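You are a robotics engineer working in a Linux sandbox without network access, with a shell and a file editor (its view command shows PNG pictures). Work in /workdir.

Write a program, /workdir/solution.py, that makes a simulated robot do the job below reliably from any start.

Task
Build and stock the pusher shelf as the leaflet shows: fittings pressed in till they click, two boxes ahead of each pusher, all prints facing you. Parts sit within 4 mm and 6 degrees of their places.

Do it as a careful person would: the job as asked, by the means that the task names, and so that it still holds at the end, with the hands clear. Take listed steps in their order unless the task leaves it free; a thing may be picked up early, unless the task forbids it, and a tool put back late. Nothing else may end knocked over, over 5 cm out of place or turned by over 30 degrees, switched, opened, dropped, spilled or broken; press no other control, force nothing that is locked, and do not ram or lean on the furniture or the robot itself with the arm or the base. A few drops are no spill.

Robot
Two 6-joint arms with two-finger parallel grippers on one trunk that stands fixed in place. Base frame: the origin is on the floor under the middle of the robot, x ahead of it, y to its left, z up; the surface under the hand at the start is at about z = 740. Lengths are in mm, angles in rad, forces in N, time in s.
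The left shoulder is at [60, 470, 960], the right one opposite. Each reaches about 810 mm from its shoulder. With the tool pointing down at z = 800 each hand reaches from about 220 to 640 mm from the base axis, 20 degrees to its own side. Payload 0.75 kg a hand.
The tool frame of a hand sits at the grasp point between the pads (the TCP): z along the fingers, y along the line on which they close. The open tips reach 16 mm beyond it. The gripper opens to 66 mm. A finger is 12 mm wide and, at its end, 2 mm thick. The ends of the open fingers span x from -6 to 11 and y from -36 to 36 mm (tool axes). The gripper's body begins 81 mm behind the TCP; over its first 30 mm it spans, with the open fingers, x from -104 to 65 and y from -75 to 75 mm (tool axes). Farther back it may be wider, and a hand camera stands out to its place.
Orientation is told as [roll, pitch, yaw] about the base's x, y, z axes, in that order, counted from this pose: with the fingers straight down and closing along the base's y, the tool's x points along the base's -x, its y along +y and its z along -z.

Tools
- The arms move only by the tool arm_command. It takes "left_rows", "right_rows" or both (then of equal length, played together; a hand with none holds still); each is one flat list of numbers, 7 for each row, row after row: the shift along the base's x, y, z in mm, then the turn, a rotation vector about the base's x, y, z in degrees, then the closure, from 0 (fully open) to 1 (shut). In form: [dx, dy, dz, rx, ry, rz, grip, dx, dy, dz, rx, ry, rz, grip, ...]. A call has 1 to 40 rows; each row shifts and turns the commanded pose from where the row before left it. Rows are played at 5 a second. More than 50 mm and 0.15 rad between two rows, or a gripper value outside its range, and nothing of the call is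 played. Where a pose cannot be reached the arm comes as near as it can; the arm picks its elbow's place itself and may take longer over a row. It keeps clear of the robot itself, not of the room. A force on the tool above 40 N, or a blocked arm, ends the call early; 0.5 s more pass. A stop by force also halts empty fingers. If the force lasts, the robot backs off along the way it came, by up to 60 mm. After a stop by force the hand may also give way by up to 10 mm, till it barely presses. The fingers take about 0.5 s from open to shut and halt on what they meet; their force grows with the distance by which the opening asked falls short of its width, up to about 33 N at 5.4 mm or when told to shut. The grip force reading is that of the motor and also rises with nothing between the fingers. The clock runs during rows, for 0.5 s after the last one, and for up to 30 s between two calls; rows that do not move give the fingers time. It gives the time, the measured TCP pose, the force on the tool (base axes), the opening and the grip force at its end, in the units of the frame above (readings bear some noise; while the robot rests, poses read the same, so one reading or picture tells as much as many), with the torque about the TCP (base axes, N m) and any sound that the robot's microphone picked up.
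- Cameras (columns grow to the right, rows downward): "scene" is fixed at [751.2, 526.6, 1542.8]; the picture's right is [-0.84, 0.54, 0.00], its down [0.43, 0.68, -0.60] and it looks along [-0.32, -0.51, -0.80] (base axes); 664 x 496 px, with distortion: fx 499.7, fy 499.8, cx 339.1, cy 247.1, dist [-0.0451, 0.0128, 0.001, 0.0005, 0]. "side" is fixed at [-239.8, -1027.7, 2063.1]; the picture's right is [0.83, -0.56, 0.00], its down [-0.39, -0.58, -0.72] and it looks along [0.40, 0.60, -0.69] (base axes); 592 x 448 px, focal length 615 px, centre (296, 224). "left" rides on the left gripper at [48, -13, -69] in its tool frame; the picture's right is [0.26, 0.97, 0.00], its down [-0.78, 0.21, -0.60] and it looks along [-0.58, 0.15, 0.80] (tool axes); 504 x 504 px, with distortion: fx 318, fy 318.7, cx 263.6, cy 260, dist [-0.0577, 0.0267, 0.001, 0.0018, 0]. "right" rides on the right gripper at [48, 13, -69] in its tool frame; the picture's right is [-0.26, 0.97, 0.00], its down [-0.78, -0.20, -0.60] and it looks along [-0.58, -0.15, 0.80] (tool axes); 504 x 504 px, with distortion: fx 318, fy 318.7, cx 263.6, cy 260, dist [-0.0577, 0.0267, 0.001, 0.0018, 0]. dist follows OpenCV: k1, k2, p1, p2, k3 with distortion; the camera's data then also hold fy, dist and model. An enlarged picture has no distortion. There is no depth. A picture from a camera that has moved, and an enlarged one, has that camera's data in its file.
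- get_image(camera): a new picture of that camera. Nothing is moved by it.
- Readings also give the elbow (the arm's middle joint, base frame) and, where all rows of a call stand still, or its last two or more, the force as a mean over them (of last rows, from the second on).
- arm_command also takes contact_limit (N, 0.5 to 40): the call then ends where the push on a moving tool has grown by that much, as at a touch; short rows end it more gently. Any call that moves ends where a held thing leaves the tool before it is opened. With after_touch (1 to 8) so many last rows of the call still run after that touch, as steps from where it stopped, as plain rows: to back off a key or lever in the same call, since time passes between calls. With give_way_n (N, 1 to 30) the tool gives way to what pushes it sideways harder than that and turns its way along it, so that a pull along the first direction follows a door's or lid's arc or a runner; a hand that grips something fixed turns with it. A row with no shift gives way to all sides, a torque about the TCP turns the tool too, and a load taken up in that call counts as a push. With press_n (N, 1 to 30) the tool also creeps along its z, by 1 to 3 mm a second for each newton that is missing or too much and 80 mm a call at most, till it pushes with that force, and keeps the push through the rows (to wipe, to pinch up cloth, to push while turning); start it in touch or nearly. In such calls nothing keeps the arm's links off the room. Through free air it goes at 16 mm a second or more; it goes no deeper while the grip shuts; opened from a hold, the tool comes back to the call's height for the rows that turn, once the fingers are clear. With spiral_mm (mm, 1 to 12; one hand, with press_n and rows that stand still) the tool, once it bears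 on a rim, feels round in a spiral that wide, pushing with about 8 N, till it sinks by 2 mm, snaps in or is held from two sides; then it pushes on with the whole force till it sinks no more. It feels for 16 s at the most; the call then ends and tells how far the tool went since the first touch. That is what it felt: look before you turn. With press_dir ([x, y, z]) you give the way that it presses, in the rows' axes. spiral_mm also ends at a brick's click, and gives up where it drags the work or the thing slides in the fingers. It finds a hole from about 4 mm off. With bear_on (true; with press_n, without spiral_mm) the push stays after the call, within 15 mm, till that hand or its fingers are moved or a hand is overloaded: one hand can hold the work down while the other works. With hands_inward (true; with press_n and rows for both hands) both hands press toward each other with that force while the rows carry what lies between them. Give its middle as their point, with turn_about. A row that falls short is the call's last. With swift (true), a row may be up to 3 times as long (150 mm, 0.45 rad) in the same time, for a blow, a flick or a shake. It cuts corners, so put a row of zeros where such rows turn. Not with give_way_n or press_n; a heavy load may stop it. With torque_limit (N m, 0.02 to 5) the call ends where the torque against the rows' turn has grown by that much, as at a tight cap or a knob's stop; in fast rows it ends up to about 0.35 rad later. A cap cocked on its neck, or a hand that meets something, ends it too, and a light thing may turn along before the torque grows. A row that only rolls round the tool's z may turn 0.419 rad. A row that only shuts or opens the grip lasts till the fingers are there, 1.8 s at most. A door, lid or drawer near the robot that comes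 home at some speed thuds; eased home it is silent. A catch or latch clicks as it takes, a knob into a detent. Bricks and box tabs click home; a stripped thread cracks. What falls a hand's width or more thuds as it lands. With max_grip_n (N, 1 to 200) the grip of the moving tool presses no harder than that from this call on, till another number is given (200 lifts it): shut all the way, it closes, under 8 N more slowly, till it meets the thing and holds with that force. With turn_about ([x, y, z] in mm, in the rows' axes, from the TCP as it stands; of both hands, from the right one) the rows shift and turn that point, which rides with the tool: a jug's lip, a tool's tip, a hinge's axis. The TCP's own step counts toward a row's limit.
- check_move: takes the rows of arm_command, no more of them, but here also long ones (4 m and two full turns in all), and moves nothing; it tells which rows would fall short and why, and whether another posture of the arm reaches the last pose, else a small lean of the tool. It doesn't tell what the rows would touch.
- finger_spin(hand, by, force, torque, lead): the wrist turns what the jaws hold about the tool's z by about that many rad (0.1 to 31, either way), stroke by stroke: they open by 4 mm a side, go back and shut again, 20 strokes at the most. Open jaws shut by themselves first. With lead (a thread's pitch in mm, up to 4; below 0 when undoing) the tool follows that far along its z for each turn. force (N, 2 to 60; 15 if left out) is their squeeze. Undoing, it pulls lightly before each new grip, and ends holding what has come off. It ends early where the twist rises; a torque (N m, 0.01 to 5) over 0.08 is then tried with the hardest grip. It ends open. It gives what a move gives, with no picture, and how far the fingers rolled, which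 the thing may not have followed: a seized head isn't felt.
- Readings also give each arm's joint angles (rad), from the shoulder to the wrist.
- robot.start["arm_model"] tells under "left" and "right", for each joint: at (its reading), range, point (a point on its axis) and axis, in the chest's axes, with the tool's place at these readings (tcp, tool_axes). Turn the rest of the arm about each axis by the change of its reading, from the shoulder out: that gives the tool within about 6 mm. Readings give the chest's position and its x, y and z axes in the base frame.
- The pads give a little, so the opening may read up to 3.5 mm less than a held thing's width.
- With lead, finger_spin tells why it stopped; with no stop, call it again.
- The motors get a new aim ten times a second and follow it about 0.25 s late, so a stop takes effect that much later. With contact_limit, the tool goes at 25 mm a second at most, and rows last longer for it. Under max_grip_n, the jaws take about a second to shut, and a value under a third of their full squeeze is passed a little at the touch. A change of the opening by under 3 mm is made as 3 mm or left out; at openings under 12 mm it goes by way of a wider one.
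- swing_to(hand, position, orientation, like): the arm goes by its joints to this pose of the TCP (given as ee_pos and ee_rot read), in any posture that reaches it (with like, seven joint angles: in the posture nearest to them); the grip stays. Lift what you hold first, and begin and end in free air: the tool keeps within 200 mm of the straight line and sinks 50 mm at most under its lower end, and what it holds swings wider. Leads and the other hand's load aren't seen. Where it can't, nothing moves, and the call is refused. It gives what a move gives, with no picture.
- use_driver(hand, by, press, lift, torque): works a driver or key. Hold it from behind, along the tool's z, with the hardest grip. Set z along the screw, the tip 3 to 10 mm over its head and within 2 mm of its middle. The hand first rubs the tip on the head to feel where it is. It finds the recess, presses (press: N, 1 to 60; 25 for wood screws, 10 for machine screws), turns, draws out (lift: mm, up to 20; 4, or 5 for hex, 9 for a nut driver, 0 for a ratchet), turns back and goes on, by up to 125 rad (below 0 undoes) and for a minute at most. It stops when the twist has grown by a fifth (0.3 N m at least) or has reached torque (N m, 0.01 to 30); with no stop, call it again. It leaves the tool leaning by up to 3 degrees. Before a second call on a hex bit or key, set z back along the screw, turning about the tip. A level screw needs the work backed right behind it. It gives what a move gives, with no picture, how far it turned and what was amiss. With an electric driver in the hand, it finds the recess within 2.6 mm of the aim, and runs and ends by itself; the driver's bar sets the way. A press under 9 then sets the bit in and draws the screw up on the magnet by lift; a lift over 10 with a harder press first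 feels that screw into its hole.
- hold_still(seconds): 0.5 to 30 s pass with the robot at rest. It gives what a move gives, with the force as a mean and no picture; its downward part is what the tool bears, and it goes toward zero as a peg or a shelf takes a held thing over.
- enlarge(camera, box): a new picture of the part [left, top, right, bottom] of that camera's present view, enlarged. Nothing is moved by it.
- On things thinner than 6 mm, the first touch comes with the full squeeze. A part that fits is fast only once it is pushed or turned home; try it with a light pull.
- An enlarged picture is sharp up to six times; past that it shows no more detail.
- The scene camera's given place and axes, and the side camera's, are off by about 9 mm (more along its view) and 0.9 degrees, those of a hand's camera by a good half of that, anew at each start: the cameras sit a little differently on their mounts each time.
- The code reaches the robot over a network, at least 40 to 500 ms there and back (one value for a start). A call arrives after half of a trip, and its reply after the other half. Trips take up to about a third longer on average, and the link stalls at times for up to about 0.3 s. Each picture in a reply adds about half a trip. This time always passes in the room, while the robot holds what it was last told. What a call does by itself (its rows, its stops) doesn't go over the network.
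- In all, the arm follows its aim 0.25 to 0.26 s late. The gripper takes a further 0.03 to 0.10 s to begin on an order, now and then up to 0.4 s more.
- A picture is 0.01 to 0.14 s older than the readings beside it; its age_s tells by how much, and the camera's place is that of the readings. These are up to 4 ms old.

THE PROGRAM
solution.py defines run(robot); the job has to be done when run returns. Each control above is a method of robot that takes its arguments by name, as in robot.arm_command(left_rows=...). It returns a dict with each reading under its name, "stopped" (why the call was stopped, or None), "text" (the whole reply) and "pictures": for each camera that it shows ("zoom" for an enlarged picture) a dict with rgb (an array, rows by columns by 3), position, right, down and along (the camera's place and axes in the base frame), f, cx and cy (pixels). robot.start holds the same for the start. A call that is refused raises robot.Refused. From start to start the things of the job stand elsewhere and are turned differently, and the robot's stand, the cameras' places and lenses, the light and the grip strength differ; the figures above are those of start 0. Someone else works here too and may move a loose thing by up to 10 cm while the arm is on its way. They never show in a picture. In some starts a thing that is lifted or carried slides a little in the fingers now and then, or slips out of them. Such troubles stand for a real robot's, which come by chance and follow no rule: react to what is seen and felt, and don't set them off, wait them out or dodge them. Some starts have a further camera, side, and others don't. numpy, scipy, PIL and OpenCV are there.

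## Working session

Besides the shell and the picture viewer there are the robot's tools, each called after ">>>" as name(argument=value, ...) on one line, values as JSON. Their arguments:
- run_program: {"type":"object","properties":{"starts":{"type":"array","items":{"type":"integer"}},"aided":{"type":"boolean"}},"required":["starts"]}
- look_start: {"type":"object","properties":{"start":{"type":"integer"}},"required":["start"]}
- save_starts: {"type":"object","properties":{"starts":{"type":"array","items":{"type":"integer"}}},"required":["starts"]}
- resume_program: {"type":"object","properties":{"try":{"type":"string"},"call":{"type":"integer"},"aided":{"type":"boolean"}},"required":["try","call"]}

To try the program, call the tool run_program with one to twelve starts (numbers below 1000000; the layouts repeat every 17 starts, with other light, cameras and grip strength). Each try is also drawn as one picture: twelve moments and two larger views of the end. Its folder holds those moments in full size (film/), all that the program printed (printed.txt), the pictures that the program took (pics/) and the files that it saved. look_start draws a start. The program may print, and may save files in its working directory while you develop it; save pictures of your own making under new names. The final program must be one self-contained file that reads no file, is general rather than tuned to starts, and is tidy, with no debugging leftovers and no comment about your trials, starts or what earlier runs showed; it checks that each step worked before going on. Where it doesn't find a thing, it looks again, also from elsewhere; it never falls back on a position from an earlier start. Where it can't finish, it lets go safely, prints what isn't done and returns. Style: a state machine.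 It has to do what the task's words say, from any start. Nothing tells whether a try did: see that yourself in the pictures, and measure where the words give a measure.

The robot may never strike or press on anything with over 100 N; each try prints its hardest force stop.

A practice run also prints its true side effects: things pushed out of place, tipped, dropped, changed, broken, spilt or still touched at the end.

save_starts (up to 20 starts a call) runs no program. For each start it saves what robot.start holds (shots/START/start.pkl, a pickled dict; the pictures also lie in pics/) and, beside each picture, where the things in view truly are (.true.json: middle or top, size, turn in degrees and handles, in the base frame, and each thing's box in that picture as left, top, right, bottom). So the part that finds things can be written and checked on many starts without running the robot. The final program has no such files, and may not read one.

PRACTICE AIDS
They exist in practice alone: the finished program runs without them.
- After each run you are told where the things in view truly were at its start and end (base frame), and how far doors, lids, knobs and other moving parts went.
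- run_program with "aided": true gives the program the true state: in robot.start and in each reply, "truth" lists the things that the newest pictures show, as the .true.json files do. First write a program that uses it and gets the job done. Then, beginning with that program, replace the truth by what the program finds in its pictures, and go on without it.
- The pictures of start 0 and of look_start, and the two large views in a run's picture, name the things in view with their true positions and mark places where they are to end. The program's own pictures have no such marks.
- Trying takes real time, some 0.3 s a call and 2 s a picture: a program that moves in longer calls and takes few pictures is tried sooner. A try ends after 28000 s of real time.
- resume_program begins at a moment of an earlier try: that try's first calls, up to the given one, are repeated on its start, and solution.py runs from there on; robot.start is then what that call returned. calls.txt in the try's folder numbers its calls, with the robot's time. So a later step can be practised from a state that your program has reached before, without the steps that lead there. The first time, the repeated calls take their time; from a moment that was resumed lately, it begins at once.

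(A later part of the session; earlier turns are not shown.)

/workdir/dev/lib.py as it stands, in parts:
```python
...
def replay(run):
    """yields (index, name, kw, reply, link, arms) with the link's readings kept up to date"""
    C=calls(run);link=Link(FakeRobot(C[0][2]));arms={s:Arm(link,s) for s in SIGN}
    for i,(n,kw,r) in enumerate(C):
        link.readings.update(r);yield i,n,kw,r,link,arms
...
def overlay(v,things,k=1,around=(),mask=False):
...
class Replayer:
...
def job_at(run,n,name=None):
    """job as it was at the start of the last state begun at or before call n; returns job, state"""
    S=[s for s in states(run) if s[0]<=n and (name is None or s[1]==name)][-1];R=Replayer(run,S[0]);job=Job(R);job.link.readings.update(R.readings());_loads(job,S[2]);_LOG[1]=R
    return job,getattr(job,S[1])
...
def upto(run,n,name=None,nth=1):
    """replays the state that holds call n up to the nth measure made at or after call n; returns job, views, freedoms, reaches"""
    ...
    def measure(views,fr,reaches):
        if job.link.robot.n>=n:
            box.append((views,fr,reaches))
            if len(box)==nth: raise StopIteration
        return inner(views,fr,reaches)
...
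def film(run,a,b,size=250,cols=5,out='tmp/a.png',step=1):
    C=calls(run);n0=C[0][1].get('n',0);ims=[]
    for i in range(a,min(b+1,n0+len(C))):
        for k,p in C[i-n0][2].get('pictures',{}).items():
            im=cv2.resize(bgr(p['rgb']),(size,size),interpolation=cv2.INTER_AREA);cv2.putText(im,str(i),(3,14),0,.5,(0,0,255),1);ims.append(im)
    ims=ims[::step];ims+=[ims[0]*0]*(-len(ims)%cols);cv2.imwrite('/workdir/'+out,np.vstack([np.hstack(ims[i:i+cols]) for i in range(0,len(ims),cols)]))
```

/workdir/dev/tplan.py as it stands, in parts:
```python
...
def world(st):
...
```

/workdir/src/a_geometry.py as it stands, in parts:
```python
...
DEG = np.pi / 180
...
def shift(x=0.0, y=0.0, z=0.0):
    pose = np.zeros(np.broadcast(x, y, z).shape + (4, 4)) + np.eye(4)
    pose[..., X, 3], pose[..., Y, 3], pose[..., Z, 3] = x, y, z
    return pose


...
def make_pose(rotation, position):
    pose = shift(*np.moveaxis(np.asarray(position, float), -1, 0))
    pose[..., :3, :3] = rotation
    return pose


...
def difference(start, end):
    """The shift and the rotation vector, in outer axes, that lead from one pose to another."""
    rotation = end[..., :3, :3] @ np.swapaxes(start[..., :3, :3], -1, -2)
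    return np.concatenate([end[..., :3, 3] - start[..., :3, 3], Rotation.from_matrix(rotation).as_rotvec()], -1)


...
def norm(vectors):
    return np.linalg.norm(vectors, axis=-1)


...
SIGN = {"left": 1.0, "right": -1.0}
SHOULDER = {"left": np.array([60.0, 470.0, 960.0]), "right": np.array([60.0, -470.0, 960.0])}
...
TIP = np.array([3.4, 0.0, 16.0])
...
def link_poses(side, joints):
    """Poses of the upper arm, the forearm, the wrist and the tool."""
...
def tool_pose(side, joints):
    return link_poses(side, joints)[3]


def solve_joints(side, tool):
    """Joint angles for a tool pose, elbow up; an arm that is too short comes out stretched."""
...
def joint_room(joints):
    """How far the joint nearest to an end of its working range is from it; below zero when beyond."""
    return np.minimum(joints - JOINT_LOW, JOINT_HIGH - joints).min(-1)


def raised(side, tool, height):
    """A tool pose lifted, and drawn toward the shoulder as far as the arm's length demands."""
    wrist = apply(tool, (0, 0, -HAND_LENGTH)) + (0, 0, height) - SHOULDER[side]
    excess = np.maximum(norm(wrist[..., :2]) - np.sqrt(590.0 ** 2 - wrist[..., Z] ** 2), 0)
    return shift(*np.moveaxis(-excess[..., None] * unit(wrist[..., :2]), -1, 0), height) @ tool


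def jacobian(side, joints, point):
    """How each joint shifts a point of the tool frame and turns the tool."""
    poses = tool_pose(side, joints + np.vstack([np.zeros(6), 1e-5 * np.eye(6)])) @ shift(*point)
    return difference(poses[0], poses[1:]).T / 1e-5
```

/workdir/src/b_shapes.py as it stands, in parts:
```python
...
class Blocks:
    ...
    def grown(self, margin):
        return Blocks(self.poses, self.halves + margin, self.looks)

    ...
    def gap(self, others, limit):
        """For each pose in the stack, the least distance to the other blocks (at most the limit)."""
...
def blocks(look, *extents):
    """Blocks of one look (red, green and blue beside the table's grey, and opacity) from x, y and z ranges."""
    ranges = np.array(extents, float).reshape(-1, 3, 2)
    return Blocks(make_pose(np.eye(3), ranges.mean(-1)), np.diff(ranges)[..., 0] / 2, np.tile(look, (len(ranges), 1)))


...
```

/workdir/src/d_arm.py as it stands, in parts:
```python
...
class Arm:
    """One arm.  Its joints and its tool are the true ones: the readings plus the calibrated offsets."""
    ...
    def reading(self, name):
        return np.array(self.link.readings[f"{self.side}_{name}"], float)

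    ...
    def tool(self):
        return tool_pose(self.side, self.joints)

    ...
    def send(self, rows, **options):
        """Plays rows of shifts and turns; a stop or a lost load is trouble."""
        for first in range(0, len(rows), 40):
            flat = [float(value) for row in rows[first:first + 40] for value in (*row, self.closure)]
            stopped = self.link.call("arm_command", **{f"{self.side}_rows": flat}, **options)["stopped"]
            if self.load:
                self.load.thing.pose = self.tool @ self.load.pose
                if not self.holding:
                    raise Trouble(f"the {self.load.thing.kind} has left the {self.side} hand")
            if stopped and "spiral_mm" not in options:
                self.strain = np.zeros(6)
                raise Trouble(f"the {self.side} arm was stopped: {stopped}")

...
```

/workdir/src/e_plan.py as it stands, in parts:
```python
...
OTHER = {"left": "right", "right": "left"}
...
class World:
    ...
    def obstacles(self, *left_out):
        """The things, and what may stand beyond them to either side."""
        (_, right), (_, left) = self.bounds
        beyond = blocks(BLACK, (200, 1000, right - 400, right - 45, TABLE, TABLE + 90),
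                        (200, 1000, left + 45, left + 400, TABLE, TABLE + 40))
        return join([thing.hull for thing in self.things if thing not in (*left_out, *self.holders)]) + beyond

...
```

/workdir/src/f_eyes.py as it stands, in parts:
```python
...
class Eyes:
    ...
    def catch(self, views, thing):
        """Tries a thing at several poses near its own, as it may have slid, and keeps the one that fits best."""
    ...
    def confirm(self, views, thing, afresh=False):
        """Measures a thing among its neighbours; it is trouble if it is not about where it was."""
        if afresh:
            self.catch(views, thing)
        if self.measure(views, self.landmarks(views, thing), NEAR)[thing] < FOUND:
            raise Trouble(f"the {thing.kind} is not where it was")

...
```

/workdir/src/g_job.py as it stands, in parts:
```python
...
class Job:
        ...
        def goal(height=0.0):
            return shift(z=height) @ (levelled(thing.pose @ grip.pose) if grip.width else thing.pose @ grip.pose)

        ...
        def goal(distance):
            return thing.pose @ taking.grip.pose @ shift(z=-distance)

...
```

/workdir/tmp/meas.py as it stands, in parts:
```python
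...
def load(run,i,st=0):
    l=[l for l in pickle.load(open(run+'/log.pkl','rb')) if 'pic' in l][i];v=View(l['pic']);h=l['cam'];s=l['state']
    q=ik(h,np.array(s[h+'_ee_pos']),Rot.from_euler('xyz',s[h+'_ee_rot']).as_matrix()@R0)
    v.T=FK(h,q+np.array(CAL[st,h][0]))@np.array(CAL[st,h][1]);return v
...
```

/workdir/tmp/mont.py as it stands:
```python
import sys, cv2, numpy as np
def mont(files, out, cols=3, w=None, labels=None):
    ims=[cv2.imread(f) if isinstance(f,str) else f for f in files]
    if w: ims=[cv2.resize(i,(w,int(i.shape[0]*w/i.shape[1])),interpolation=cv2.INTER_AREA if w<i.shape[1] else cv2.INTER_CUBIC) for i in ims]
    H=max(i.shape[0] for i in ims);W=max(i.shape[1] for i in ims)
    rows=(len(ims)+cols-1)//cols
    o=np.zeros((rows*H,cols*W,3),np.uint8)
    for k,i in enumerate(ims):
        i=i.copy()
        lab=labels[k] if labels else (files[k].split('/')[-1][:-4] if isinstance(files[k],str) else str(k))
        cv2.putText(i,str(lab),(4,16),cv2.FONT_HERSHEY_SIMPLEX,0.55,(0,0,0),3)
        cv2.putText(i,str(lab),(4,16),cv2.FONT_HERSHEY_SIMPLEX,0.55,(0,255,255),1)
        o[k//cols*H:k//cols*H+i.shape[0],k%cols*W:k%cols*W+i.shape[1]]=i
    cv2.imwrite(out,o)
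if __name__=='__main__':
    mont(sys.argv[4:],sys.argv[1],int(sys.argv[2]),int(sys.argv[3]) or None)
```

```bash
cd /workdir && export OMP_NUM_THREADS=1 OPENBLAS_NUM_THREADS=1 && cat > dev/why.py <<'E'
exec(open('/workdir/dev/lib.py').read())
# why.py RUN CALL STATE : why a route fails
job,st=job_at(sys.argv[1],int(sys.argv[2]),sys.argv[3]);w=job.world;orr=w.route
def route(arm,goal):
    r=orr(arm,goal)
    if r is None:
        side,start=arm.side,arm.joints;o=w.arms[OTHER[side]]
        print(side,'from',arm.tool[:3,3],'to',tool_pose(side,goal)[:3,3],'q',start,goal,'room',joint_room(start),joint_room(goal))
        named=[(t.kind,t.hull) for t in w.things if t not in w.holders]+[('beyond',w.obstacles()[-2:]),('other',o.blocks().grown(20))]
        for h in (0,40,90,150):
            a,b=[solve_joints(side,raised(side,tool_pose(side,e),h)) for e in (start,goal)]
            J=np.concatenate([np.linspace(p,q,12) for p,q in ((start,a),(a,b),(b,goal))])
            print('h',h,'room %.2f %.2f'%(joint_room(a),joint_room(b)))
            for n,B in named:
                g=arm.blocks(J).gap(B,25)
                if g.min()<18: print('   ',n,g.round().astype(int).tolist())
        raise SystemExit
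    return r
w.route=route
st()
E
python3 dev/why.py 042_start2 555 hand_over; python3 dev/why.py 042_start2 1290 insert
```

```text
right from [ 527.7 -188.8  869.7] to [ 383.7 -139.9  938.9] q [ 0.5  0.7  1.1  0.   1.3 -2.6] [0.4 0.4 1.9 1.5 1.3 2.1] room 0.3275414056448027 0.7167087189380814
h 0 room 0.33 0.72
    other [25, 25, 25, 25, 25, 25, 25, 25, 25, 25, 25, 25, 25, 25, 25, 25, 25, 25, 25, 17, 6, 5, 9, 18, 18, 18, 18, 18, 18, 18, 18, 18, 18, 18, 18, 18]
h 40 room 0.33 0.73
    other [25, 25, 25, 25, 25, 25, 25, 25, 25, 25, 25, 25, 25, 25, 25, 25, 25, 25, 25, 25, 22, 17, 14, 16, 16, 14, 13, 11, 14, 17, 20, 23, 22, 21, 19, 18]
h 90 room 0.29 0.58
    other [25, 25, 25, 25, 25, 25, 25, 25, 25, 25, 25, 25, 25, 25, 25, 25, 25, 25, 25, 20, 13, 12, 10, 14, 14, 14, 14, 15, 16, 18, 17, 13, 15, 21, 21, 18]
h 150 room 0.07 0.39
    other [25, 25, 25, 25, 25, 25, 25, 25, 25, 25, 25, 25, 25, 25, 25, 25, 25, 25, 25, 25, 24, 24, 25, 25, 25, 25, 23, 19, 15, 11, 10, 13, 18, 14, 24, 18]
right from [286.2  35.1 862.2] to [ 423.7 -170.1  885.6] q [ 1.1  0.8  1.   0.   1.4 -0.4] [ 0.7  0.5  1.5 -0.   1.2  2.3] room 0.3316704396391781 0.6589274831057943
h 0 room 0.33 0.66
    purple [25, 25, 25, 25, 25, 25, 25, 25, 25, 25, 25, 25, 25, 25, 25, 25, 25, 25, 25, 25, 25, 21, 25, 16, 16, 16, 16, 16, 16, 16, 16, 16, 16, 16, 16, 16]
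    orange [25, 25, 25, 25, 25, 25, 25, 25, 25, 25, 25, 25, 25, 25, 25, 25, 25, 25, 25, 25, 25, 16, 12, 11, 11, 11, 11, 11, 11, 11, 11, 11, 11, 11, 11, 11]
    fence [25, 25, 25, 25, 25, 25, 25, 25, 25, 25, 25, 25, 25, 25, 25, 25, 25, 25, 25, 25, 19, 12, 8, 7, 7, 7, 7, 7, 7, 7, 7, 7, 7, 7, 7, 7]
    strip [25, 25, 25, 25, 25, 25, 25, 25, 25, 25, 25, 25, 25, 25, 8, 8, 11, 13, 16, 22, 25, 25, 25, 25, 25, 25, 25, 25, 25, 25, 25, 25, 25, 25, 25, 25]
    divider [25, 25, 25, 25, 25, 25, 25, 25, 25, 25, 25, 25, 25, 25, 25, 25, 25, 25, 25, 25, 25, 22, 24, 16, 16, 16, 16, 16, 16, 16, 16, 16, 16, 16, 16, 16]
    divider [25, 25, 25, 25, 25, 25, 25, 25, 25, 25, 25, 25, 25, 25, 25, 25, 25, 25, 25, 25, 25, 25, 25, 16, 16, 16, 16, 16, 16, 16, 16, 16, 16, 16, 16, 16]
h 40 room 0.29 0.67
    purple [25, 25, 25, 25, 25, 25, 25, 25, 25, 25, 25, 25, 25, 25, 25, 25, 25, 25, 25, 25, 25, 21, 25, 17, 17, 16, 15, 15, 15, 15, 15, 15, 15, 15, 16, 16]
    orange [25, 25, 25, 25, 25, 25, 25, 25, 25, 25, 25, 25, 25, 25, 25, 25, 25, 25, 25, 25, 25, 16, 12, 11, 11, 11, 11, 10, 10, 10, 10, 10, 10, 11, 11, 11]
    fence [25, 25, 25, 25, 25, 25, 25, 25, 25, 25, 25, 25, 25, 25, 25, 25, 25, 25, 25, 25, 25, 25, 25, 25, 25, 25, 25, 25, 25, 25, 24, 20, 17, 13, 10, 7]
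    divider [25, 25, 25, 25, 25, 25, 25, 25, 25, 25, 25, 25, 25, 25, 25, 25, 25, 25, 25, 25, 25, 25, 25, 25, 25, 25, 25, 25, 25, 25, 25, 25, 22, 18, 16, 16]
    divider [25, 25, 25, 25, 25, 25, 25, 25, 25, 25, 25, 25, 25, 25, 25, 25, 25, 25, 25, 25, 25, 25, 25, 25, 25, 25, 25, 25, 25, 25, 25, 25, 22, 18, 16, 16]
h 90 room 0.13 0.62
    purple [25, 25, 25, 25, 25, 25, 25, 25, 25, 25, 25, 25, 25, 25, 25, 25, 25, 25, 25, 25, 25, 25, 25, 25, 25, 25, 25, 25, 23, 18, 15, 14, 14, 14, 15, 16]
    orange [25, 25, 25, 25, 25, 25, 25, 25, 25, 25, 25, 25, 25, 25, 25, 25, 25, 25, 25, 25, 25, 25, 25, 25, 25, 25, 25, 25, 21, 12, 9, 9, 9, 10, 10, 11]
    fence [25, 25, 25, 25, 25, 25, 25, 25, 25, 25, 25, 25, 25, 25, 25, 25, 25, 25, 25, 25, 25, 25, 25, 25, 25, 25, 25, 25, 25, 25, 25, 25, 25, 22, 14, 7]
    divider [25, 25, 25, 25, 25, 25, 25, 25, 25, 25, 25, 25, 25, 25, 25, 25, 25, 25, 25, 25, 25, 25, 25, 25, 25, 25, 25, 25, 25, 25, 25, 25, 25, 25, 19, 16]
    divider [25, 25, 25, 25, 25, 25, 25, 25, 25, 25, 25, 25, 25, 25, 25, 25, 25, 25, 25, 25, 25, 25, 25, 25, 25, 25, 25, 25, 25, 25, 25, 25, 25, 25, 19, 16]
    track [25, 25, 25, 25, 25, 25, 25, 25, 25, 25, 25, 25, 25, 25, 25, 25, 25, 25, 25, 25, 25, 25, 25, 25, 25, 25, 25, 25, 25, 25, 25, 25, 18, 18, 18, 19]
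h 150 room 0.07 0.42
    purple [25, 25, 25, 25, 25, 25, 25, 25, 25, 25, 25, 25, 25, 25, 25, 25, 25, 25, 25, 25, 25, 25, 25, 25, 25, 25, 25, 25, 25, 25, 25, 19, 12, 12, 14, 16]
    orange [25, 25, 25, 25, 25, 25, 25, 25, 25, 25, 25, 25, 25, 25, 25, 25, 25, 25, 25, 25, 25, 25, 25, 25, 25, 25, 25, 25, 25, 25, 25, 17, 6, 7, 9, 11]
    fence [25, 25, 25, 25, 25, 25, 25, 25, 25, 25, 25, 25, 25, 25, 25, 25, 25, 25, 25, 25, 25, 25, 25, 25, 25, 25, 25, 25, 25, 25, 25, 25, 25, 25, 19, 7]
    divider [25, 25, 25, 25, 25, 25, 25, 25, 25, 25, 25, 25, 25, 25, 25, 25, 25, 25, 25, 25, 25, 25, 25, 25, 25, 25, 25, 25, 25, 25, 25, 25, 25, 25, 24, 16]
    divider [25, 25, 25, 25, 25, 25, 25, 25, 25, 25, 25, 25, 25, 25, 25, 25, 25, 25, 25, 25, 25, 25, 25, 25, 25, 25, 25, 25, 25, 25, 25, 25, 25, 25, 24, 16]
    track [25, 25, 25, 25, 25, 25, 25, 25, 25, 25, 25, 25, 25, 25, 25, 25, 25, 25, 25, 25, 25, 25, 25, 25, 25, 25, 25, 25, 25, 25, 25, 25, 25, 20, 17, 19]
```

```bash
cd /workdir && export OMP_NUM_THREADS=1 OPENBLAS_NUM_THREADS=1 && cat > dev/t9.py <<'E'
exec(open('/workdir/dev/lib.py').read())
D=[]
for run in ('042_start2','042_start4','042_start0'):
    cmd={};seg=0
    for i,n,kw,r,link,arms in replay(run):
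        if i==0:
            cmd={s:a.tool for s,a in arms.items()};prev={s:a.joints for s,a in arms.items()};continue
        if n!='arm_command': continue
        s='left' if 'left_rows' in kw else 'right';a=arms[s]
        if r['stopped'] or 'press_n' in kw: seg+=1
        if r['stopped'] or 'press_n' in kw: cmd[s]=a.tool;prev[s]=a.joints;continue
        for row in np.reshape(kw[s+'_rows'],(-1,7)):
            cmd[s]=make_pose(Rotation.from_rotvec(row[3:6]*DEG).as_matrix()@cmd[s][:3,:3],cmd[s][:3,3]+row[:3])
        q=a.joints;D.append((run,seg,s,i,q,solve_joints(s,cmd[s]),prev[s],len(kw[s+'_rows'])//7));prev[s]=q
pickle.dump(D,open('tmp/sag.pkl','wb'))
E
python3 dev/t9.py; cat > dev/t8.py <<'E'
exec(open('/workdir/dev/lib.py').read())
D=pickle.load(open('tmp/sag.pkl','rb'))
for run in ('042_start2','042_start4'):
  for side in SIGN:
    d=[x for x in D if x[0]==run and x[2]==side and (x[1]==min(y[1] for y in D if y[0]==run) or side=='left') and abs(x[4]-x[6]).max()>0.15]
    q=np.array([x[4] for x in d]);e=(np.array([x[5] for x in d])-q)*1e3;m=q-np.array([x[6] for x in d])
    Jw=np.array([jacobian(side,j,(0,0,-200))[Z] for j in q]);Jh=np.array([jacobian(side,j,(0,0,-100))[Z] for j in q])-Jw
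    el=np.array([norm(link_poses(side,j)[1][:2,3]-SHOULDER[side][:2])*np.sign(j[1]+.196) for j in q])
    print(run,side,len(d))
    for k in range(6):
        F=[np.ones(len(q)),np.tanh(m[:,k]/0.02)]+([Jh[:,k]/100] if k else [])+([Jw[:,k]/100] if k in(1,2) else [])+([el/100] if k==1 else [])
        F=np.array(F).T;c=np.linalg.lstsq(F,e[:,k],rcond=None)[0]
        print('  ',k,'sd %.1f -> %.1f'%(e[:,k].std(),(e[:,k]-F@c).std()),c)
E
python3 dev/t8.py
```

```text
042_start2 left 94
   0 sd 39.8 -> 39.3 [15.1 -7.2]
   1 sd 145.3 -> 133.6 [651.6  37.2 -78.2 190.4 156.3]
   2 sd 198.6 -> 180.5 [-428.5   36.7  202.9 -211.8]
   3 sd 606.0 -> 595.5 [ 40.6  51.7 370.7]
   4 sd 269.0 -> 259.6 [-261.1   -5.1 -322.3]
   5 sd 716.7 -> 714.9 [147.  -53.4   0. ]
042_start2 right 135
   0 sd 18.8 -> 18.8 [24.4  0.3]
   1 sd 56.5 -> 53.8 [-102.8    9.2   22.9  -34.1  -23.9]
   2 sd 114.5 -> 110.8 [128.5  16.7 -13.7  71.6]
   3 sd 40.7 -> 38.0 [-1.7 -1.2 89.5]
   4 sd 81.7 -> 81.2 [ 24.4   4.4 -60.7]
   5 sd 2349.7 -> 2334.6 [-364.1 -294.8    0. ]
042_start4 left 64
   0 sd 7.1 -> 7.0 [4.3 1.1]
   1 sd 17.6 -> 13.2 [59.2 13.6  8.6 17.4  8.3]
   2 sd 24.0 -> 21.1 [-69.3  11.2  -1.1 -25.3]
   3 sd 24.4 -> 23.6 [-8.2  5.8  7.9]
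   4 sd 20.9 -> 20.9 [-17.   -0.1   4.4]
   5 sd 24.0 -> 23.3 [4.1 5.9 0. ]
042_start4 right 28
   0 sd 7.9 -> 7.6 [-0.5  2.4]
   1 sd 20.2 -> 11.0 [162.9  12.7   0.7  52.3  35.4]
   2 sd 25.4 -> 24.2 [-83.8   3.   -3.4 -35.7]
   3 sd 16.1 -> 15.5 [ 0.8  2.8 14. ]
   4 sd 25.1 -> 24.6 [-25.9  -4.9  34.3]
   5 sd 14.1 -> 14.0 [-1.3  1.5  0. ]
```

```bash
cd /workdir && export OMP_NUM_THREADS=1 OPENBLAS_NUM_THREADS=1 && cat > dev/t8.py <<'E'
exec(open('/workdir/dev/lib.py').read())
D=pickle.load(open('tmp/sag.pkl','rb'))
d=[x for x in D if x[0]=='042_start2' and x[2]=='left']
for x in d[:14]+d[14:330:14]: print(x[1],x[3],x[7],(difference(tool_pose('left',x[4]),tool_pose('left',x[5]))*[1,1,1,57,57,57]).round(1),((x[5]-x[4])*1e3).round())
E
python3 dev/t8.py | sed 's/  */ /g'
```

```text
0 1 6 [-0.6 1.2 8.4 -1. -0.6 0.1] [ -2. -18. -1. 2. -0. 1.]
0 3 11 [-1.2 1.4 -4.5 0.7 -0.1 0.2] [ 5. -4. 19. -13. -14. 10.]
0 5 11 [ 3.7 -3.4 4.9 -0.3 -1. 0.7] [ 6. 11. -24. -19. 7. 26.]
0 6 1 [ 3.2 -2.5 4. 0.1 -0.8 0.7] [ 7. 11. -24. -20. 13. 21.]
0 8 1 [ 3.3 -2.7 4. 0. -0.8 0.5] [ 6. 11. -23. -17. 10. 17.]
0 15 1 [ 2. -0.8 2.6 0.4 -0.5 0.9] [ 6. 9. -18. -21. 18. 21.]
0 16 14 [-0.5 -0.4 -0. 0.2 -0.8 -0.4] [ 7. -5. 7. -14. -8. -3.]
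0 18 7 [-3.2 3.8 6.7 0.1 -2. -0. ] [ 9. -41. 46. -26. -30. 7.]
0 20 9 [-3. 3.1 -4.3 0.5 -0.1 0.5] [ 1. -12. 26. -8. -11. 9.]
0 22 8 [ 3.1 3.7 0.6 0.9 -1. -0.2] [ -1. -2. 1. -20. -11. -5.]
0 24 13 [-2.2 5.1 6.4 0.5 -3.3 -0.4] [ -2. -51. 51. -17. -56. 1.]
0 26 7 [-3. 0.1 0.6 0.3 -2.8 0. ] [ 9. -40. 52. -15. -59. 3.]
0 28 23 [ 0.7 -1.4 -0.9 -0.8 0.1 0. ] [-4. 1. 0. 13. -8. -3.]
0 30 11 [-1.7 2.5 -4.6 0.9 -0.1 -0.1] [ 4. -5. 20. -16. -13. 3.]
0 47 18 [ 3. -3.3 6.1 -0.7 -1.1 1.1] [ 2. 15. -40. -15. 23. 13.]
0 478 2 [ 2. 2. -4. 0.7 0.2 -0.2] [ -2. 16. -15. -10. 8. -1.]
0 494 1 [ 3.7 -2.8 2.8 -2.1 0.4 -0.4] [-12. -11. 19. 34. -38. -34.]
0 554 1 [ 3.6 3.1 -10.5 -1.1 -0.8 0.5] [-11. 16. 22. -5. -62. 3.]
0 577 5 [ 1.5 1.2 -6.4 -1.5 -0.9 0. ] [ -6. -1. 31. 4. -60. -7.]
0 599 2 [ 2.3 -6.4 -2.5 -2.4 -1.3 0.2] [ 2. 1. 14. 3. -62. 4.]
0 618 4 [-2.6 -0.9 13.7 -1.6 0.1 -0.3] [ -1. -28. 6. 21. -5. -12.]
0 640 5 [ 2.9 1.7 -6.7 -1.2 -0.9 0.3] [ -7. 4. 24. -3. -55. 1.]
0 661 1 [ 2. 2.2 -7.7 -1.3 -0.8 0.1] [ -7. 5. 28. 3. -59. -8.]
0 680 4 [-0.7 0.4 13.1 -1.7 -0.1 -0.5] [ -5. -30. 13. 19. -15. -15.]
0 740 2 [ 5.5 0.1 3.3 -2.5 -1.9 -0. ] [-11. -23. 46. 2. -77. 10.]
0 757 17 [-0.4 3.8 -6. 1.1 -0.4 -0.2] [ 1. -5. 25. -20. -22. -2.]
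0 806 7 [ -2. 4.5 -39.7 -2.1 1. -0.2] [ -9. 60. 45. -53. -107. 108.]
0 932 19 [ -8.6 -8.4 -152.8 -9.7 -2.7 2.2] [ -0. 360. 154. 1323. -142. -1357.]
0 992 6 [ -8.6 -2.6 -157.7 -4.8 7.8 0.4] [ -42. 354. -51. -127. -346. 249.]
0 1116 1 [ -10. -1.4 -155.7 0.2 -9.6 2.6] [ 95. 329. 220. -388. -627. 503.]
0 1133 1 [ -8.8 -3.7 -156.7 -8.9 -3.9 2.5] [ 18. 233. 165. -24. -566. 100.]
0 1265 2 [ -11.6 -4.1 -160. -8.8 2.5 1.8] [ -59. 399. 18. 383. -414. -366.]
0 1341 15 [ -9.4 -5.6 -147.8 -9.8 -4.8 2.5] [ 30. 264. 214. -3169. -419. 3228.]
0 1423 5 [ -13.4 -5.3 -154.9 7.8 2.7 1. ] [ 39. 416. -312. -72. 15. 104.]
```

```bash
cd /workdir && export OMP_NUM_THREADS=1 OPENBLAS_NUM_THREADS=1 && python3 dev/brief.py 042_start2 893 1383 1 | grep -E "insert|stock|press_home" | cut -c1-330; python3 dev/brief.py 042_start4 900 1300 1 | grep -E "insert|stock|press_home" | cut -c1-330 | head -12; python3 -c "
exec(open('dev/lib.py').read());film('042_start2',940,976,size=260)"
```

```text
 893:insert S[-3.9 3.2 53.7 0.1 1.9 -0.9] h4 S[0.4 -0.4 12.9 -0.2 -0.1 -0.1] P17@51.8 P20@51.7 P26@51.6 P13@47.7 SNAP P25@41.9 S[0 0.1 0.8 0.3 -0.4 -0.3]
 929:insert S[9.1 -30.4 42 -3.1 -4.8 0.3] h7 S[0.2 -29.4 46.5 0.1 -0.4 -0.2]
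 944:stock h7 S[1.1 3.5 43.6 0.6 0 0.5] !!stock the first teal box does not go down
 957:insert S[-5.1 -33.7 58.8 -1.2 1.1 -0.2] h2 S[0.9 -31 45.9 0 0.3 -0.2]
 966:stock h1 S[0.1 5.3 45.2 0.7 -0.2 0.7] h1 S[0.4 4.1 45.2 0.2 -0.3 0.3]
 1015:insert S[4.1 -45.5 62 -2.7 -4.7 -0.1] h1 S[1.3 -38.9 46 -0.4 -0.3 0.3]
 1024:stock h7 S[-0.4 5 46.9 0.9 0.1 -0.1] h2 S[0 3.6 46.6 -0.2 -0.2 0.1]
 1042:press_home h2 P8@102.9
 1062:insert S[1.9 -26.5 40.4 1.6 -0.2 1.4] h5 S[0.2 -28 46.6 1.5 -0.3 -1.4] h5 S[1.9 -28 45.3 0.9 -0.9 -1.6] h5 S[1.1 -28.7 45.6 0.7 -0.6 -1.8] h7 S[2.1 -33.3 46 -1.3 0 1.2]
 1100:stock h2 S[-2.4 -1.2 44.1 -3.7 0.6 -0.2] h1 S[-0.3 2.7 46.5 0.4 0.4 1.1]
 1149:insert S[2.9 -37.2 53 0.2 2.2 0] h7 S[2.3 -38.7 45.3 0.1 -2.1 0] h0 S[-1.6 -39.4 46.2 -0.1 1.3 0.1] h5 S[1.5 -39.3 44.4 -0.3 -1.3 0.1] h4 S[-0.3 -38.4 45.9 0.2 0.8 0.1]
 1182:stock h7 S[-0.4 4.9 44.2 0.2 0 0.1] h3 S[-0.3 2.2 45 -0.2 0.1 -0.1]
 1200:press_home h1 P12@103.9 P14@102.4
 1221:insert !!insert the right arm has no free way
 1223:insert !!insert the left arm has no free way
 1225:insert S[2.1 -32.5 48.1 2.6 -0.8 0.3] h6 S[1 -29.7 45 -0.1 -0.1 0]
 1238:stock h4 S[-1.5 2.7 46.1 -2.1 1.1 -0.4] h4 S[0.9 3.3 45.6 0.2 -0.4 0.1]
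 1290:insert !!insert the right arm has no free way
 1291:insert !!insert the right arm has no free way
 1292:insert !!insert the right arm has no free way
 1316:insert !!insert the right arm has no free way
 1316:insert !!insert the right arm has no free way
 1316:insert !!insert the right arm has no free way
 1339:insert S[3.5 -45 53.3 -3.1 -4.7 0.2] h7 S[-2.4 -38.4 45.1 0.3 0.3 -0.4] h4 S[0.7 -39.3 45.7 0.2 -0.4 -0.1]
 1359:stock h1 S[-1.7 3.7 46.1 -0.4 0.6 0.7] h4 S[-1.1 2.7 45.5 -0.4 -0.1 -0.3]
 1372:press_home h2 P6@103.5 P13@102.8 !!choose there is no way to go on with the price strip
 901:insert S[-3.5 -1.8 51.8 -0.2 -3.4 0.6] h7 S[-1 2.1 8.9 0.3 0.8 0] h7 S[-2.2 -0.8 7.5 -0.3 0.7 0] h7 S[-0.8 -0.3 7.5 0 0.2 0] h2 S[-0.3 0.3 8.4 0 0.2 -0.2] P10@43.4 P12@43.4 SNAP P15@42.4 S[-0.2 0.1 0.3 -0.2 0 -0.3]
 994:insert S[-3.3 2.8 50.1 -1.9 -0.1 -0.4] h2 S[-0.1 4.5 8.1 0.1 -0.1 0.6] h6 S[0.3 -0.1 8 0.3 0.2 0.2] P8@47.9 P11@47.3 P15@47.2 P19@47.3 P25@47.3 P29@47.4 P34@47.4 S[0.1 -4.6 3.1 -1.9 1.6 0.2] h7 S[-0.5 -2.8 4.5 -0.5 -0.7 0.3] h7 S[0.9 -0.2 8.2 0.1 0.2 0.1] h7 S[0 -0.4 8.7 0.1 0.3 0.3] P8@48.5 P11@46.5 P15@46.6 P19@46.6 P26@4
 1144:insert S[-3 1.3 57.9 0.1 -1.9 0.6] h7 S[-3.6 1 12.9 -0.2 -0.1 -0.5] h7 S[0 -0.5 14.3 -0.1 0.2 0] P17@53.0 P22@53.1 P24@53.1 P29@53.1 P33@53.1 S[-0.1 0.5 9.7 0.9 -0.3 -0.1] h7 S[-1.2 0.5 13.9 -0.7 0.9 0.3] h7 S[0.6 -0.1 13.2 -0.1 -0.8 -0.1] P11@43.7 P16@43.7 P19@43.7 P22@43.7 SNAP P24@42.7 S[0 0.2 0.6 0.3 0.1 -0.1]
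 1222:insert S[11.1 -30 39 -2.5 -7 0.7] h4 S[6.7 -28.8 45 2.1 -4 0.8] h5 S[3.8 -29.3 45.6 0.4 -2.6 0.5] h0 S[-4.8 -32 47 0.1 2.6 -0.8] h3 S[-1.8 -30.9 47.9 -0.8 1.3 0.8]
 1251:stock h7 S[4.8 3.7 44.1 0.4 -4.3 0] h2 S[-7.9 10.6 50.1 1.5 5.6 -2.8] h7 S[5.2 0.6 51.5 0.3 -6 0] h7 S[2.1 2.7 52.4 -2 -3.4 0.7] !!stock the right arm was stopped: stopped in row 8 (right ha
 1289:insert S[-15.9 -38.8 83.7 -4 10.3 1.7] h4 S[10 -33.9 46.7 -3.2 -8.1 0.6]
```

View /workdir/tmp/a.png

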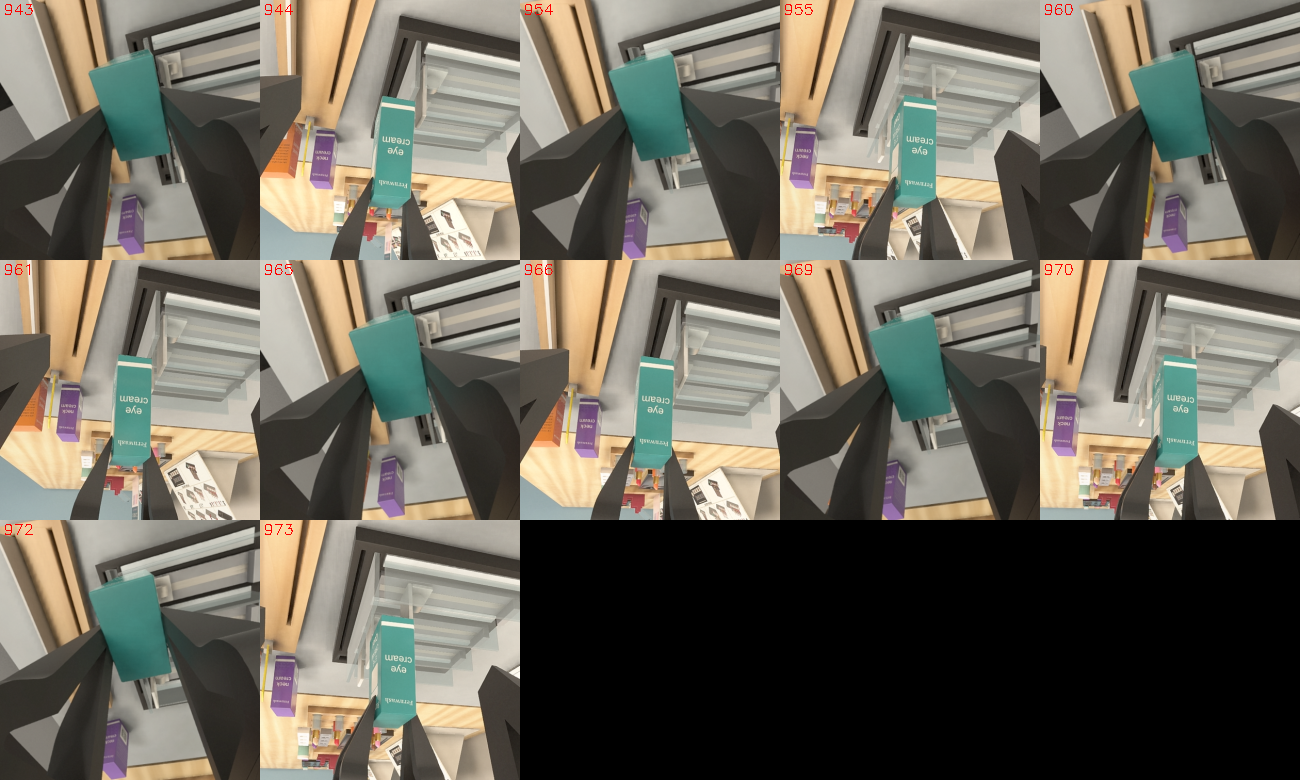

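```bash
cd /workdir && export OMP_NUM_THREADS=1 OPENBLAS_NUM_THREADS=1 && cat > dev/moves.py <<'E'
exec(open('/workdir/dev/lib.py').read())
run,a,b=sys.argv[1],int(sys.argv[2]),int(sys.argv[3])
job,st=job_at(run,a)
arm=job.builder;op=Arm.play;oh=Arm.home_in;G=[None]
def play(s,path,stride):
    q=s.joints;op(s,path,stride)
    if a<=s.link.robot.n<=b:
        e=G[0] and difference(s.tool@shift(*G[0][1]),G[0][0]@shift(*G[0][1]))*[1,1,1,57,57,57]
        print(s.link.robot.n,'cmd',((path[-1]-q)*1e3).round().astype(int),'got',((s.joints-q)*1e3).round().astype(int),'' if e is None else e.round(1),'F',s.reading('contact_force').round().astype(int),'z %.1f'%(s.tool[2,3]-740))
    if s.link.robot.n>b: print(s.joints);raise SystemExit
def hi(s,goal,point=TIP,*x,**k):
    G[0]=goal,point
    if a<=s.link.robot.n<=b: print('home',(difference(s.tool@shift(*point),goal@shift(*point))*[1,1,1,57,57,57]).round(1))
    r=oh(s,goal,point,*x,**k);G[0]=None;return r
Arm.play=play;Arm.home_in=hi
try: st()
except Trouble as e: print(e)
E
python3 dev/moves.py 042_start4 1251 1280 | sed 's/  */ /g';  python3 dev/moves.py 042_start2 953 957 | sed 's/  */ /g'
```

```text
1252 cmd [ -33 109 -197 -36 89 29] got [ -17 110 -188 -40 89 20] F [-8 -4 0] z 143.8
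1253 cmd [ -9 -24 -12 9 5 1] got [-11 3 -24 10 12 7] F [ 0 2 -2] z 149.8
home [-0.5 -0.8 -2.5 -0.2 -0.4 0.4]
1254 cmd [ 0 4 0 -7 1 -17] got [ 0 1 -6 -3 6 -12] [-1.4 -0.2 -3.8 -0.1 -0.1 -0.3] F [-3 0 -1] z 151.1
1255 cmd [ 0 4 0 5 2 15] got [ 0 -2 3 -2 -6 4] [-2.3 -0.1 -3.8 -0.1 0.1 -0. ] F [ 2 2 -1] z 151.1
1256 cmd [0 4 0 4 8 1] got [0 0 1 3 1 2] [-1.4 -0.3 -3.5 -0.2 -0.1 0.1] F [4 4 1] z 150.8
1257 cmd [ 0 4 0 2 3 -9] got [ 0 0 -1 1 11 2] [ 1.3 1. -3.4 0.1 -0.7 0.1] F [-3 -1 0] z 150.7
1258 cmd [ 0 4 0 1 -12 -3] got [ -1 0 1 2 -11 -2] [-1.2 -0.6 -3.3 -0.3 -0.3 0.2] F [-4 -1 0] z 150.6
1259 cmd [ 0 4 0 1 7 -3] got [ 0 1 0 -1 3 -2] [-0.4 0.1 -2.5 -0.1 -0.4 0. ] F [-2 -2 1] z 149.8
1260 cmd [ 0 3 0 1 -1 -1] got [ 0 1 1 2 -5 -2] [-1.1 -0.6 -1.8 -0.3 -0.3 0. ] F [-3 -1 2] z 149.1
1263 cmd [-26 -55 68 78 -56 -59] got [-26 -22 57 80 -44 -57] F [ 6 4 -1] z 146.5
home [ 1.5 0.8 1.8 0.3 -0.8 0. ]
1264 cmd [ 0 -3 0 0 -4 -2] got [ 0 -1 0 1 -2 -9] [ 0.7 0.1 1.2 0.1 -0.5 -0.4] F [ 7 6 -1] z 147.1
1265 cmd [ 0 -2 0 -6 -2 16] got [ 0 -4 3 -2 -4 12] [-0.1 0.3 0.1 0.1 -0.4 0.3] F [ 7 5 -1] z 148.2
1268 cmd [ 34 79 -130 -81 139 33] got [ 21 46 -114 -82 131 24] F [-6 -5 -2] z 152.9
home [-3.4 2.8 -6.2 -0.2 0.6 -0.1]
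1269 cmd [ 6 11 -7 7 4 8] got [ 1 8 -14 -1 9 10] [-3.7 1.8 -6.2 -0.1 0.4 0.3] F [-6 -6 1] z 152.9
1270 cmd [ 5 3 20 3 -8 -10] got [ 0 0 2 6 -7 -2] [-3.8 -0.2 -5.8 -0.5 0.4 0.3] F [5 0 8] z 152.5
1271 cmd [ 5 3 6 -8 6 0] got [ 3 -8 12 -5 -9 -3] [-3.4 -0.1 -6.1 -0.4 0.8 0.1] F [ 2 -1 10] z 152.8
1272 cmd [ 2 32 -19 8 15 8] got [ 0 23 -35 13 23 3] [-2.2 -4. -4.6 -0.7 -0.1 -0. ] F [ 1 -3 15] z 151.3
1273 cmd [ 2 -33 42 -17 -17 0] got [ 6 -20 36 -11 -21 0] [ 0.2 -2.6 -4.5 -0.3 0.5 -0.2] F [ 9 4 12] z 151.2
1274 cmd [ 0 26 0 -9 6 5] got [ 2 -1 1 -6 1 8] [ 0.7 -2. -4.4 0. 0.5 0.1] F [ 1 -1 18] z 151.1
1275 cmd [ 0 4 0 -8 0 0] got [ 2 -2 3 -5 0 4] [ 1.2 -1.6 -4.3 0.3 0.6 0.1] F [-1 -2 19] z 151.1
1278 cmd [ -41 -57 103 110 -101 -99] got [-30 -44 105 98 -97 -91] F [ 5 2 17] z 149.7
home [ 2.9 -2.6 -4.9 0.2 0.4 -0.7]
1279 cmd [ -9 30 -16 6 -1 10] got [ -7 15 -23 16 15 -2] [ 1.7 -4.2 -4.6 -0.5 -0.4 -0.5] F [-5 -3 24] z 149.3
1280 cmd [ -3 -28 32 -15 -20 2] got [ 1 -13 24 -1 -28 3] [ 0.1 -4.4 -4.5 -0.7 0.3 0.2] F [ 3 4 22] z 149.2
[0.6 0.8 1. 0.4 1.3 2.1]
953 cmd [ 0 -9 0 12 6 -2] got [ 1 -9 6 6 -1 2] [ 0.8 0.4 1.7 -0.1 -0.2 0.2] F [ 7 7 -1] z 144.1
956 cmd [ -8 74 47 11 -95 -7] got [ -7 -2 49 21 -90 -13] F [-8 -9 20] z 132.0
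the first teal box does not go down
```

```bash
cd /workdir && export OMP_NUM_THREADS=1 OPENBLAS_NUM_THREADS=1 && cat > dev/t8.py <<'E'
exec(open('/workdir/dev/lib.py').read())
ims=[]
for n in (1262,1267):
    job,V,fr,re=upto('042_start4',n);job.eyes.measure(V,fr,re)
    T=[job.world.deck,job.plan.thing];ims+=[overlay(v,T,0.68,[t for t in job.world.things if t not in T]) for v in V]
cv2.imwrite('tmp/a.png',np.hstack(ims))
E
python3 dev/t8.py; python3 dev/brief.py 042_start4 1210 1278 2 | grep measure | sed 's/.*drift//' 
```

```text
 [-1 -2 -1 3 0 0] 0.0s
 [0 -2 -2 5 3 -1] 0.0s h2[0.4 0.6 0.3] h2[-1 -0.6 0.7]
 [1 1 1 4 1 -4] [-2 0 4 -9 4 9] hand [0.8 -0.5 -1.2 -0.5 0.8 0] 0.5s
 [-3 1 0 9 2 -2] [1 1 0 - S[11.1 -30 39 -2.5 -7 0.7] h4[-0.3 0.7 -0.7]
 [-3 0 1 10 1 -5] [-1 2 0 1 2 -12] hand [-2.3 -1.1 1.9 -2.3 -9.4 -1.4] 0.4s S[6.7 -28.8 45 2.1 -4 0.8] h5[-1 0.6 -0.4]
 [-3 1 1 10 2 -3] [0 1 0 -2 0 -12] hand [-2.6 -1.1 2.1 -2.6 -11.8 -2.2] 0.4s S[3.8 -29.3 45.6 0.4 -2.6 0.5] h0[0.4 -1 -1]
 [-2 1 1 3 -1 -3] [0 0 0 -3 -1 -8] hand [-2.1 -1.1 1.7 -2.5 -8.8 -1.4] 0.3s S[-4.8 -32 47 0.1 2.6 -0.8] h3[0.3 -0.6 -1]
 [-3 1 1 6 0 -5] [-1 0 0 -2 0 -8] hand [-1.3 -0.9 0.9 -2.1 -8 -1.9] 0.3s S[-1.8 -30.9 47.9 -0.8 1.3 0.8]
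 [6 5 2 11 7 -2] [4 5 0 2 3 6] hand [-2.4 -1.1 2.2 -3.5 -12.4 -2] 0.4s S[4.8 3.7 44.1 0.4 -4.3 0] h2[-0.1 0.3 0.1]
 [1 1 2 7 11 0] [-1 2 0 10 8 -3] hand [-1.1 -0.4 0.2 -5.5 -6.4 -1] 0.4s S[-7.9 10.6 50.1 1.5 5.6 -2.8] h7[1.2 -1.6 -4.3]
 [-3 1 2 10 10 -3] [-2 -2 1 -3 3 -4] hand [-0.8 -0.4 -1 -5.3 -12.2 -0.4] 0.4s S[5.2 0.6 51.5 0.3 -6 0]
```

View /workdir/tmp/a.png

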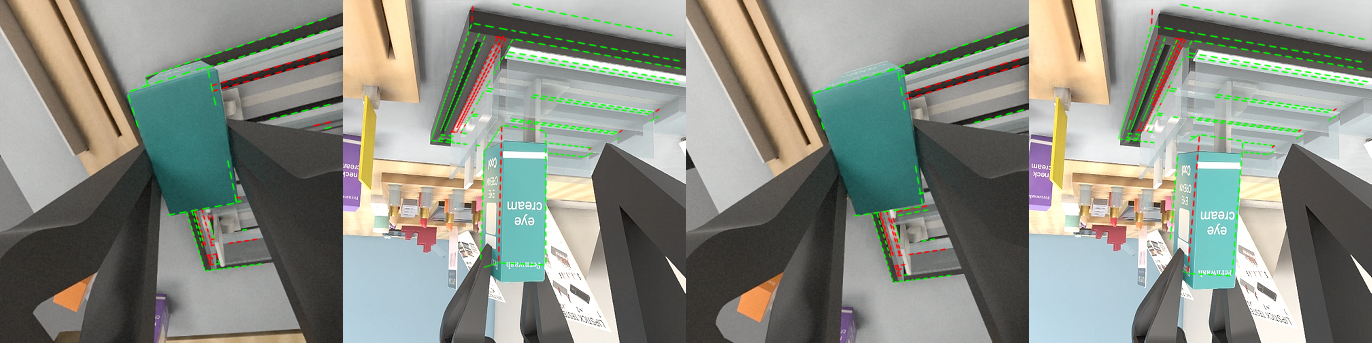

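```bash
cd /workdir && export OMP_NUM_THREADS=1 OPENBLAS_NUM_THREADS=1 && grep offsets runs/04[02]_start[024]/log.txt | sed 's/  */ /g;s/array//g' && cat > dev/t8.py <<'E'
exec(open('/workdir/dev/lib.py').read())
job,V,fr,re=upto('042_start4',1223)
print(job.link.robot.n,re,[t.kind for t in fr])
T=[job.world.deck,job.plan.thing];R=[t for t in job.world.things if t not in T]
ims=[overlay(v,T,0.68,R) for v in V]
print(job.eyes.measure(V,fr,re).values())
ims+=[overlay(v,T,0.68,R) for v in V]
cv2.imwrite('tmp/a.png',np.hstack(ims))
E
python3 dev/t8.py
```

```text
runs/040_start0/log.txt: offsets [([ 0.2, -0.1, -0.5, -0.7, -0.4, 0. ]), ([-0.7, -0.1, -0.2, 0.9, -0. , -3. ])] cpu 38
runs/040_start2/log.txt: offsets [([-0.8, -0.4, 0. , 1.3, 1.7, -0.7]), ([-0.6, -0.1, -0.3, 1.1, 1.4, 1.4])] cpu 37
runs/040_start4/log.txt: offsets [([-1.2, -0.3, 0. , 1.8, -0.6, 2.3]), ([-1.2, 0.1, -0.8, 3.3, -1.1, 0.9])] cpu 38
runs/042_start0/log.txt: offsets [([ 0.3, 0.1, -0.6, -0.7, -0.4, -0. ]), ([-0.7, -0.1, -0.1, 0.9, -0.1, -3.1])] cpu 36
runs/042_start2/log.txt: offsets [([-0.8, -0.4, 0.2, 1.3, 1.7, -0.6]), ([-0.5, -0.2, -0.1, 1.1, 1.4, 1.4])] cpu 36
runs/042_start4/log.txt: offsets [([-1. , 0.1, -0.5, 1.9, -0.5, 2.2]), ([-1.4, -0.3, -0.2, 3.2, -1.3, 1.6])] cpu 37
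1227 (26, 16, 9, 5, 3) ['deck', 'stand', 'purple', 'fence', 'strip', 'flag', 'divider', 'divider', 'divider', 'track', 'teal', 'track', 'track', 'divider']
dict_values([np.float64(0.5850074061900754), np.float64(0.5347660306730792), np.float64(0.5961887116291092), np.float64(0.7257606224554185), np.float64(0.8462198835441942), np.float64(0.2627793371673441), np.float64(0.6452788446594329), np.float64(0.45122737638011995), np.float64(0.6765059839670884), np.float64(0.4269696660623388), np.float64(0.6711656757646727), np.float64(0.4105932724861071), np.float64(0.5938094392786858), np.float64(0.7567879071640004)])
```

View /workdir/tmp/a.png

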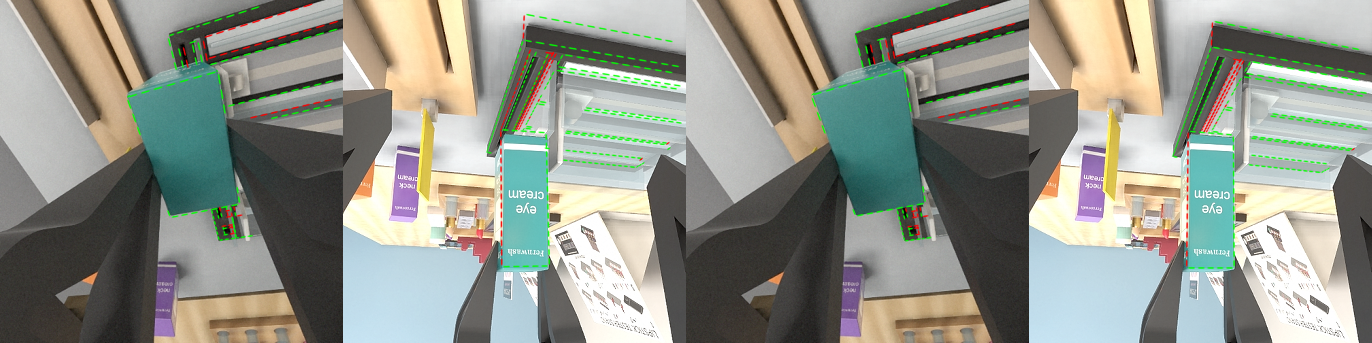

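```bash
cd /workdir && export OMP_NUM_THREADS=1 OPENBLAS_NUM_THREADS=1 && awk '/^\[1222 /,/^\[1251 /' runs/042_start4/log.txt | grep measure | sed 's/  */ /g' | cut -c1-300 | head -5 && cat > dev/t8.py <<'E'
exec(open('/workdir/dev/lib.py').read())
job,V,fr,re=upto('042_start4',1223)
T=[job.world.deck,job.plan.thing];R=[t for t in job.world.things if t not in T]
print([(a.offsets-a.usual_offsets)*1e3 for a in job.arms.values()]);p=V[1].pose
job.eyes.measure(V,fr,re)
print([(a.offsets-a.usual_offsets)*1e3 for a in job.arms.values()],difference(p,V[1].pose)*[1,1,1,1e3,1e3,1e3],V[1].focal,job.helper.joints)
ims=[overlay(V[1],T+R,1.3)]
job.eyes.catch(V,T[1]);job.eyes.confirm(V,T[0])
print([(a.offsets-a.usual_offsets)*1e3 for a in job.arms.values()],difference(p,V[1].pose)*[1,1,1,1e3,1e3,1e3])
ims+=[overlay(V[1],T+R,1.3)]
cv2.imwrite('tmp/a.png',np.hstack(ims))
E
python3 dev/t8.py
```

```text
 1227 measure de58 st53 pu59 fe72 st84 fl26 di64 di45 di67 tr42 te67 tr41 tr59 di75 d=[-0.8 0.5 0. 0. 0. -0.3] drift [ 1 1 1 4 1 -4] [-2 0 4 -9 4 9] hand [ 0.8 -0.5 -1.2 -0.5 0.8 -0. ] 0.5s
 try 78 [ 2.5 -4.3 1.3] try 34 [ 4.1 15.4 3.3] try 64 [ 0. -8.2 -8.4] 1227 measure de41 st50 pu50 fe64 st83 fl14 di19 di47 di49 tr18 te42 tr19 tr39 di41 d=[ 0.7 -1. 0. 0. 0. -0.4] drift [-3 1 0 9 2 -2] [ 1 1 0 -1 0 -15] hand [-1.1 -0.9 0.6 -0.3 -5.5 -0.2] 0.4s
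 1234 measure de41 st54 pu56 fe62 st87 fl19 di14 di44 di51 tr22 te51 tr17 tr41 di35 d=[ 0.3 0.9 0. 0. 0. -0. ] drift [-3 0 1 10 1 -5] [ -1 2 0 1 2 -12] hand [-2.3 -1.1 1.9 -2.3 -9.4 -1.4] 0.4s
 1242 measure de40 st58 pu54 fe65 st86 fl17 di23 di51 di52 tr21 te53 tr14 tr40 di29 d=[ 0.1 -0.6 0. 0. 0. -0.1] drift [-3 1 1 10 2 -3] [ 0 1 0 -2 0 -12] hand [ -2.6 -1.1 2.1 -2.6 -11.8 -2.2] 0.4s
 1245 measure de39 st54 pu58 fe48 fl13 di15 di51 di52 tr15 te52 tr14 tr39 di20 d=[ 1.4 -0.2 0. 0. 0. 0.1] drift [-2 1 1 3 -1 -3] [ 0 0 0 -3 -1 -8] hand [-2.1 -1.1 1.7 -2.5 -8.8 -1.4] 0.3s
[array([0., 0., 0., 0., 0., 0.]), array([-0.1, -2.3, -1.6,  5.4,  2.6, -0.9])]
[array([-2.3,  0.3,  3.6, -8.6,  3.8,  9.2]), array([ 1.4,  1.5,  1.4,  4.4,  1.3, -3.6])] [-0.9  1.9 -1.4  5.7  8.1  0.7] [616.3 616.3] [ 0.6  0.5  1.7  1.1  0.6 -1.8]
[array([  0.5,   0.6,   0.1,  -1.3,   0.3, -14.5]), array([-2.8,  0.6,  0.1,  8.9,  2. , -2. ])] [  0.5   0.   -0.3   3.4 -10.1 -11.6]
```

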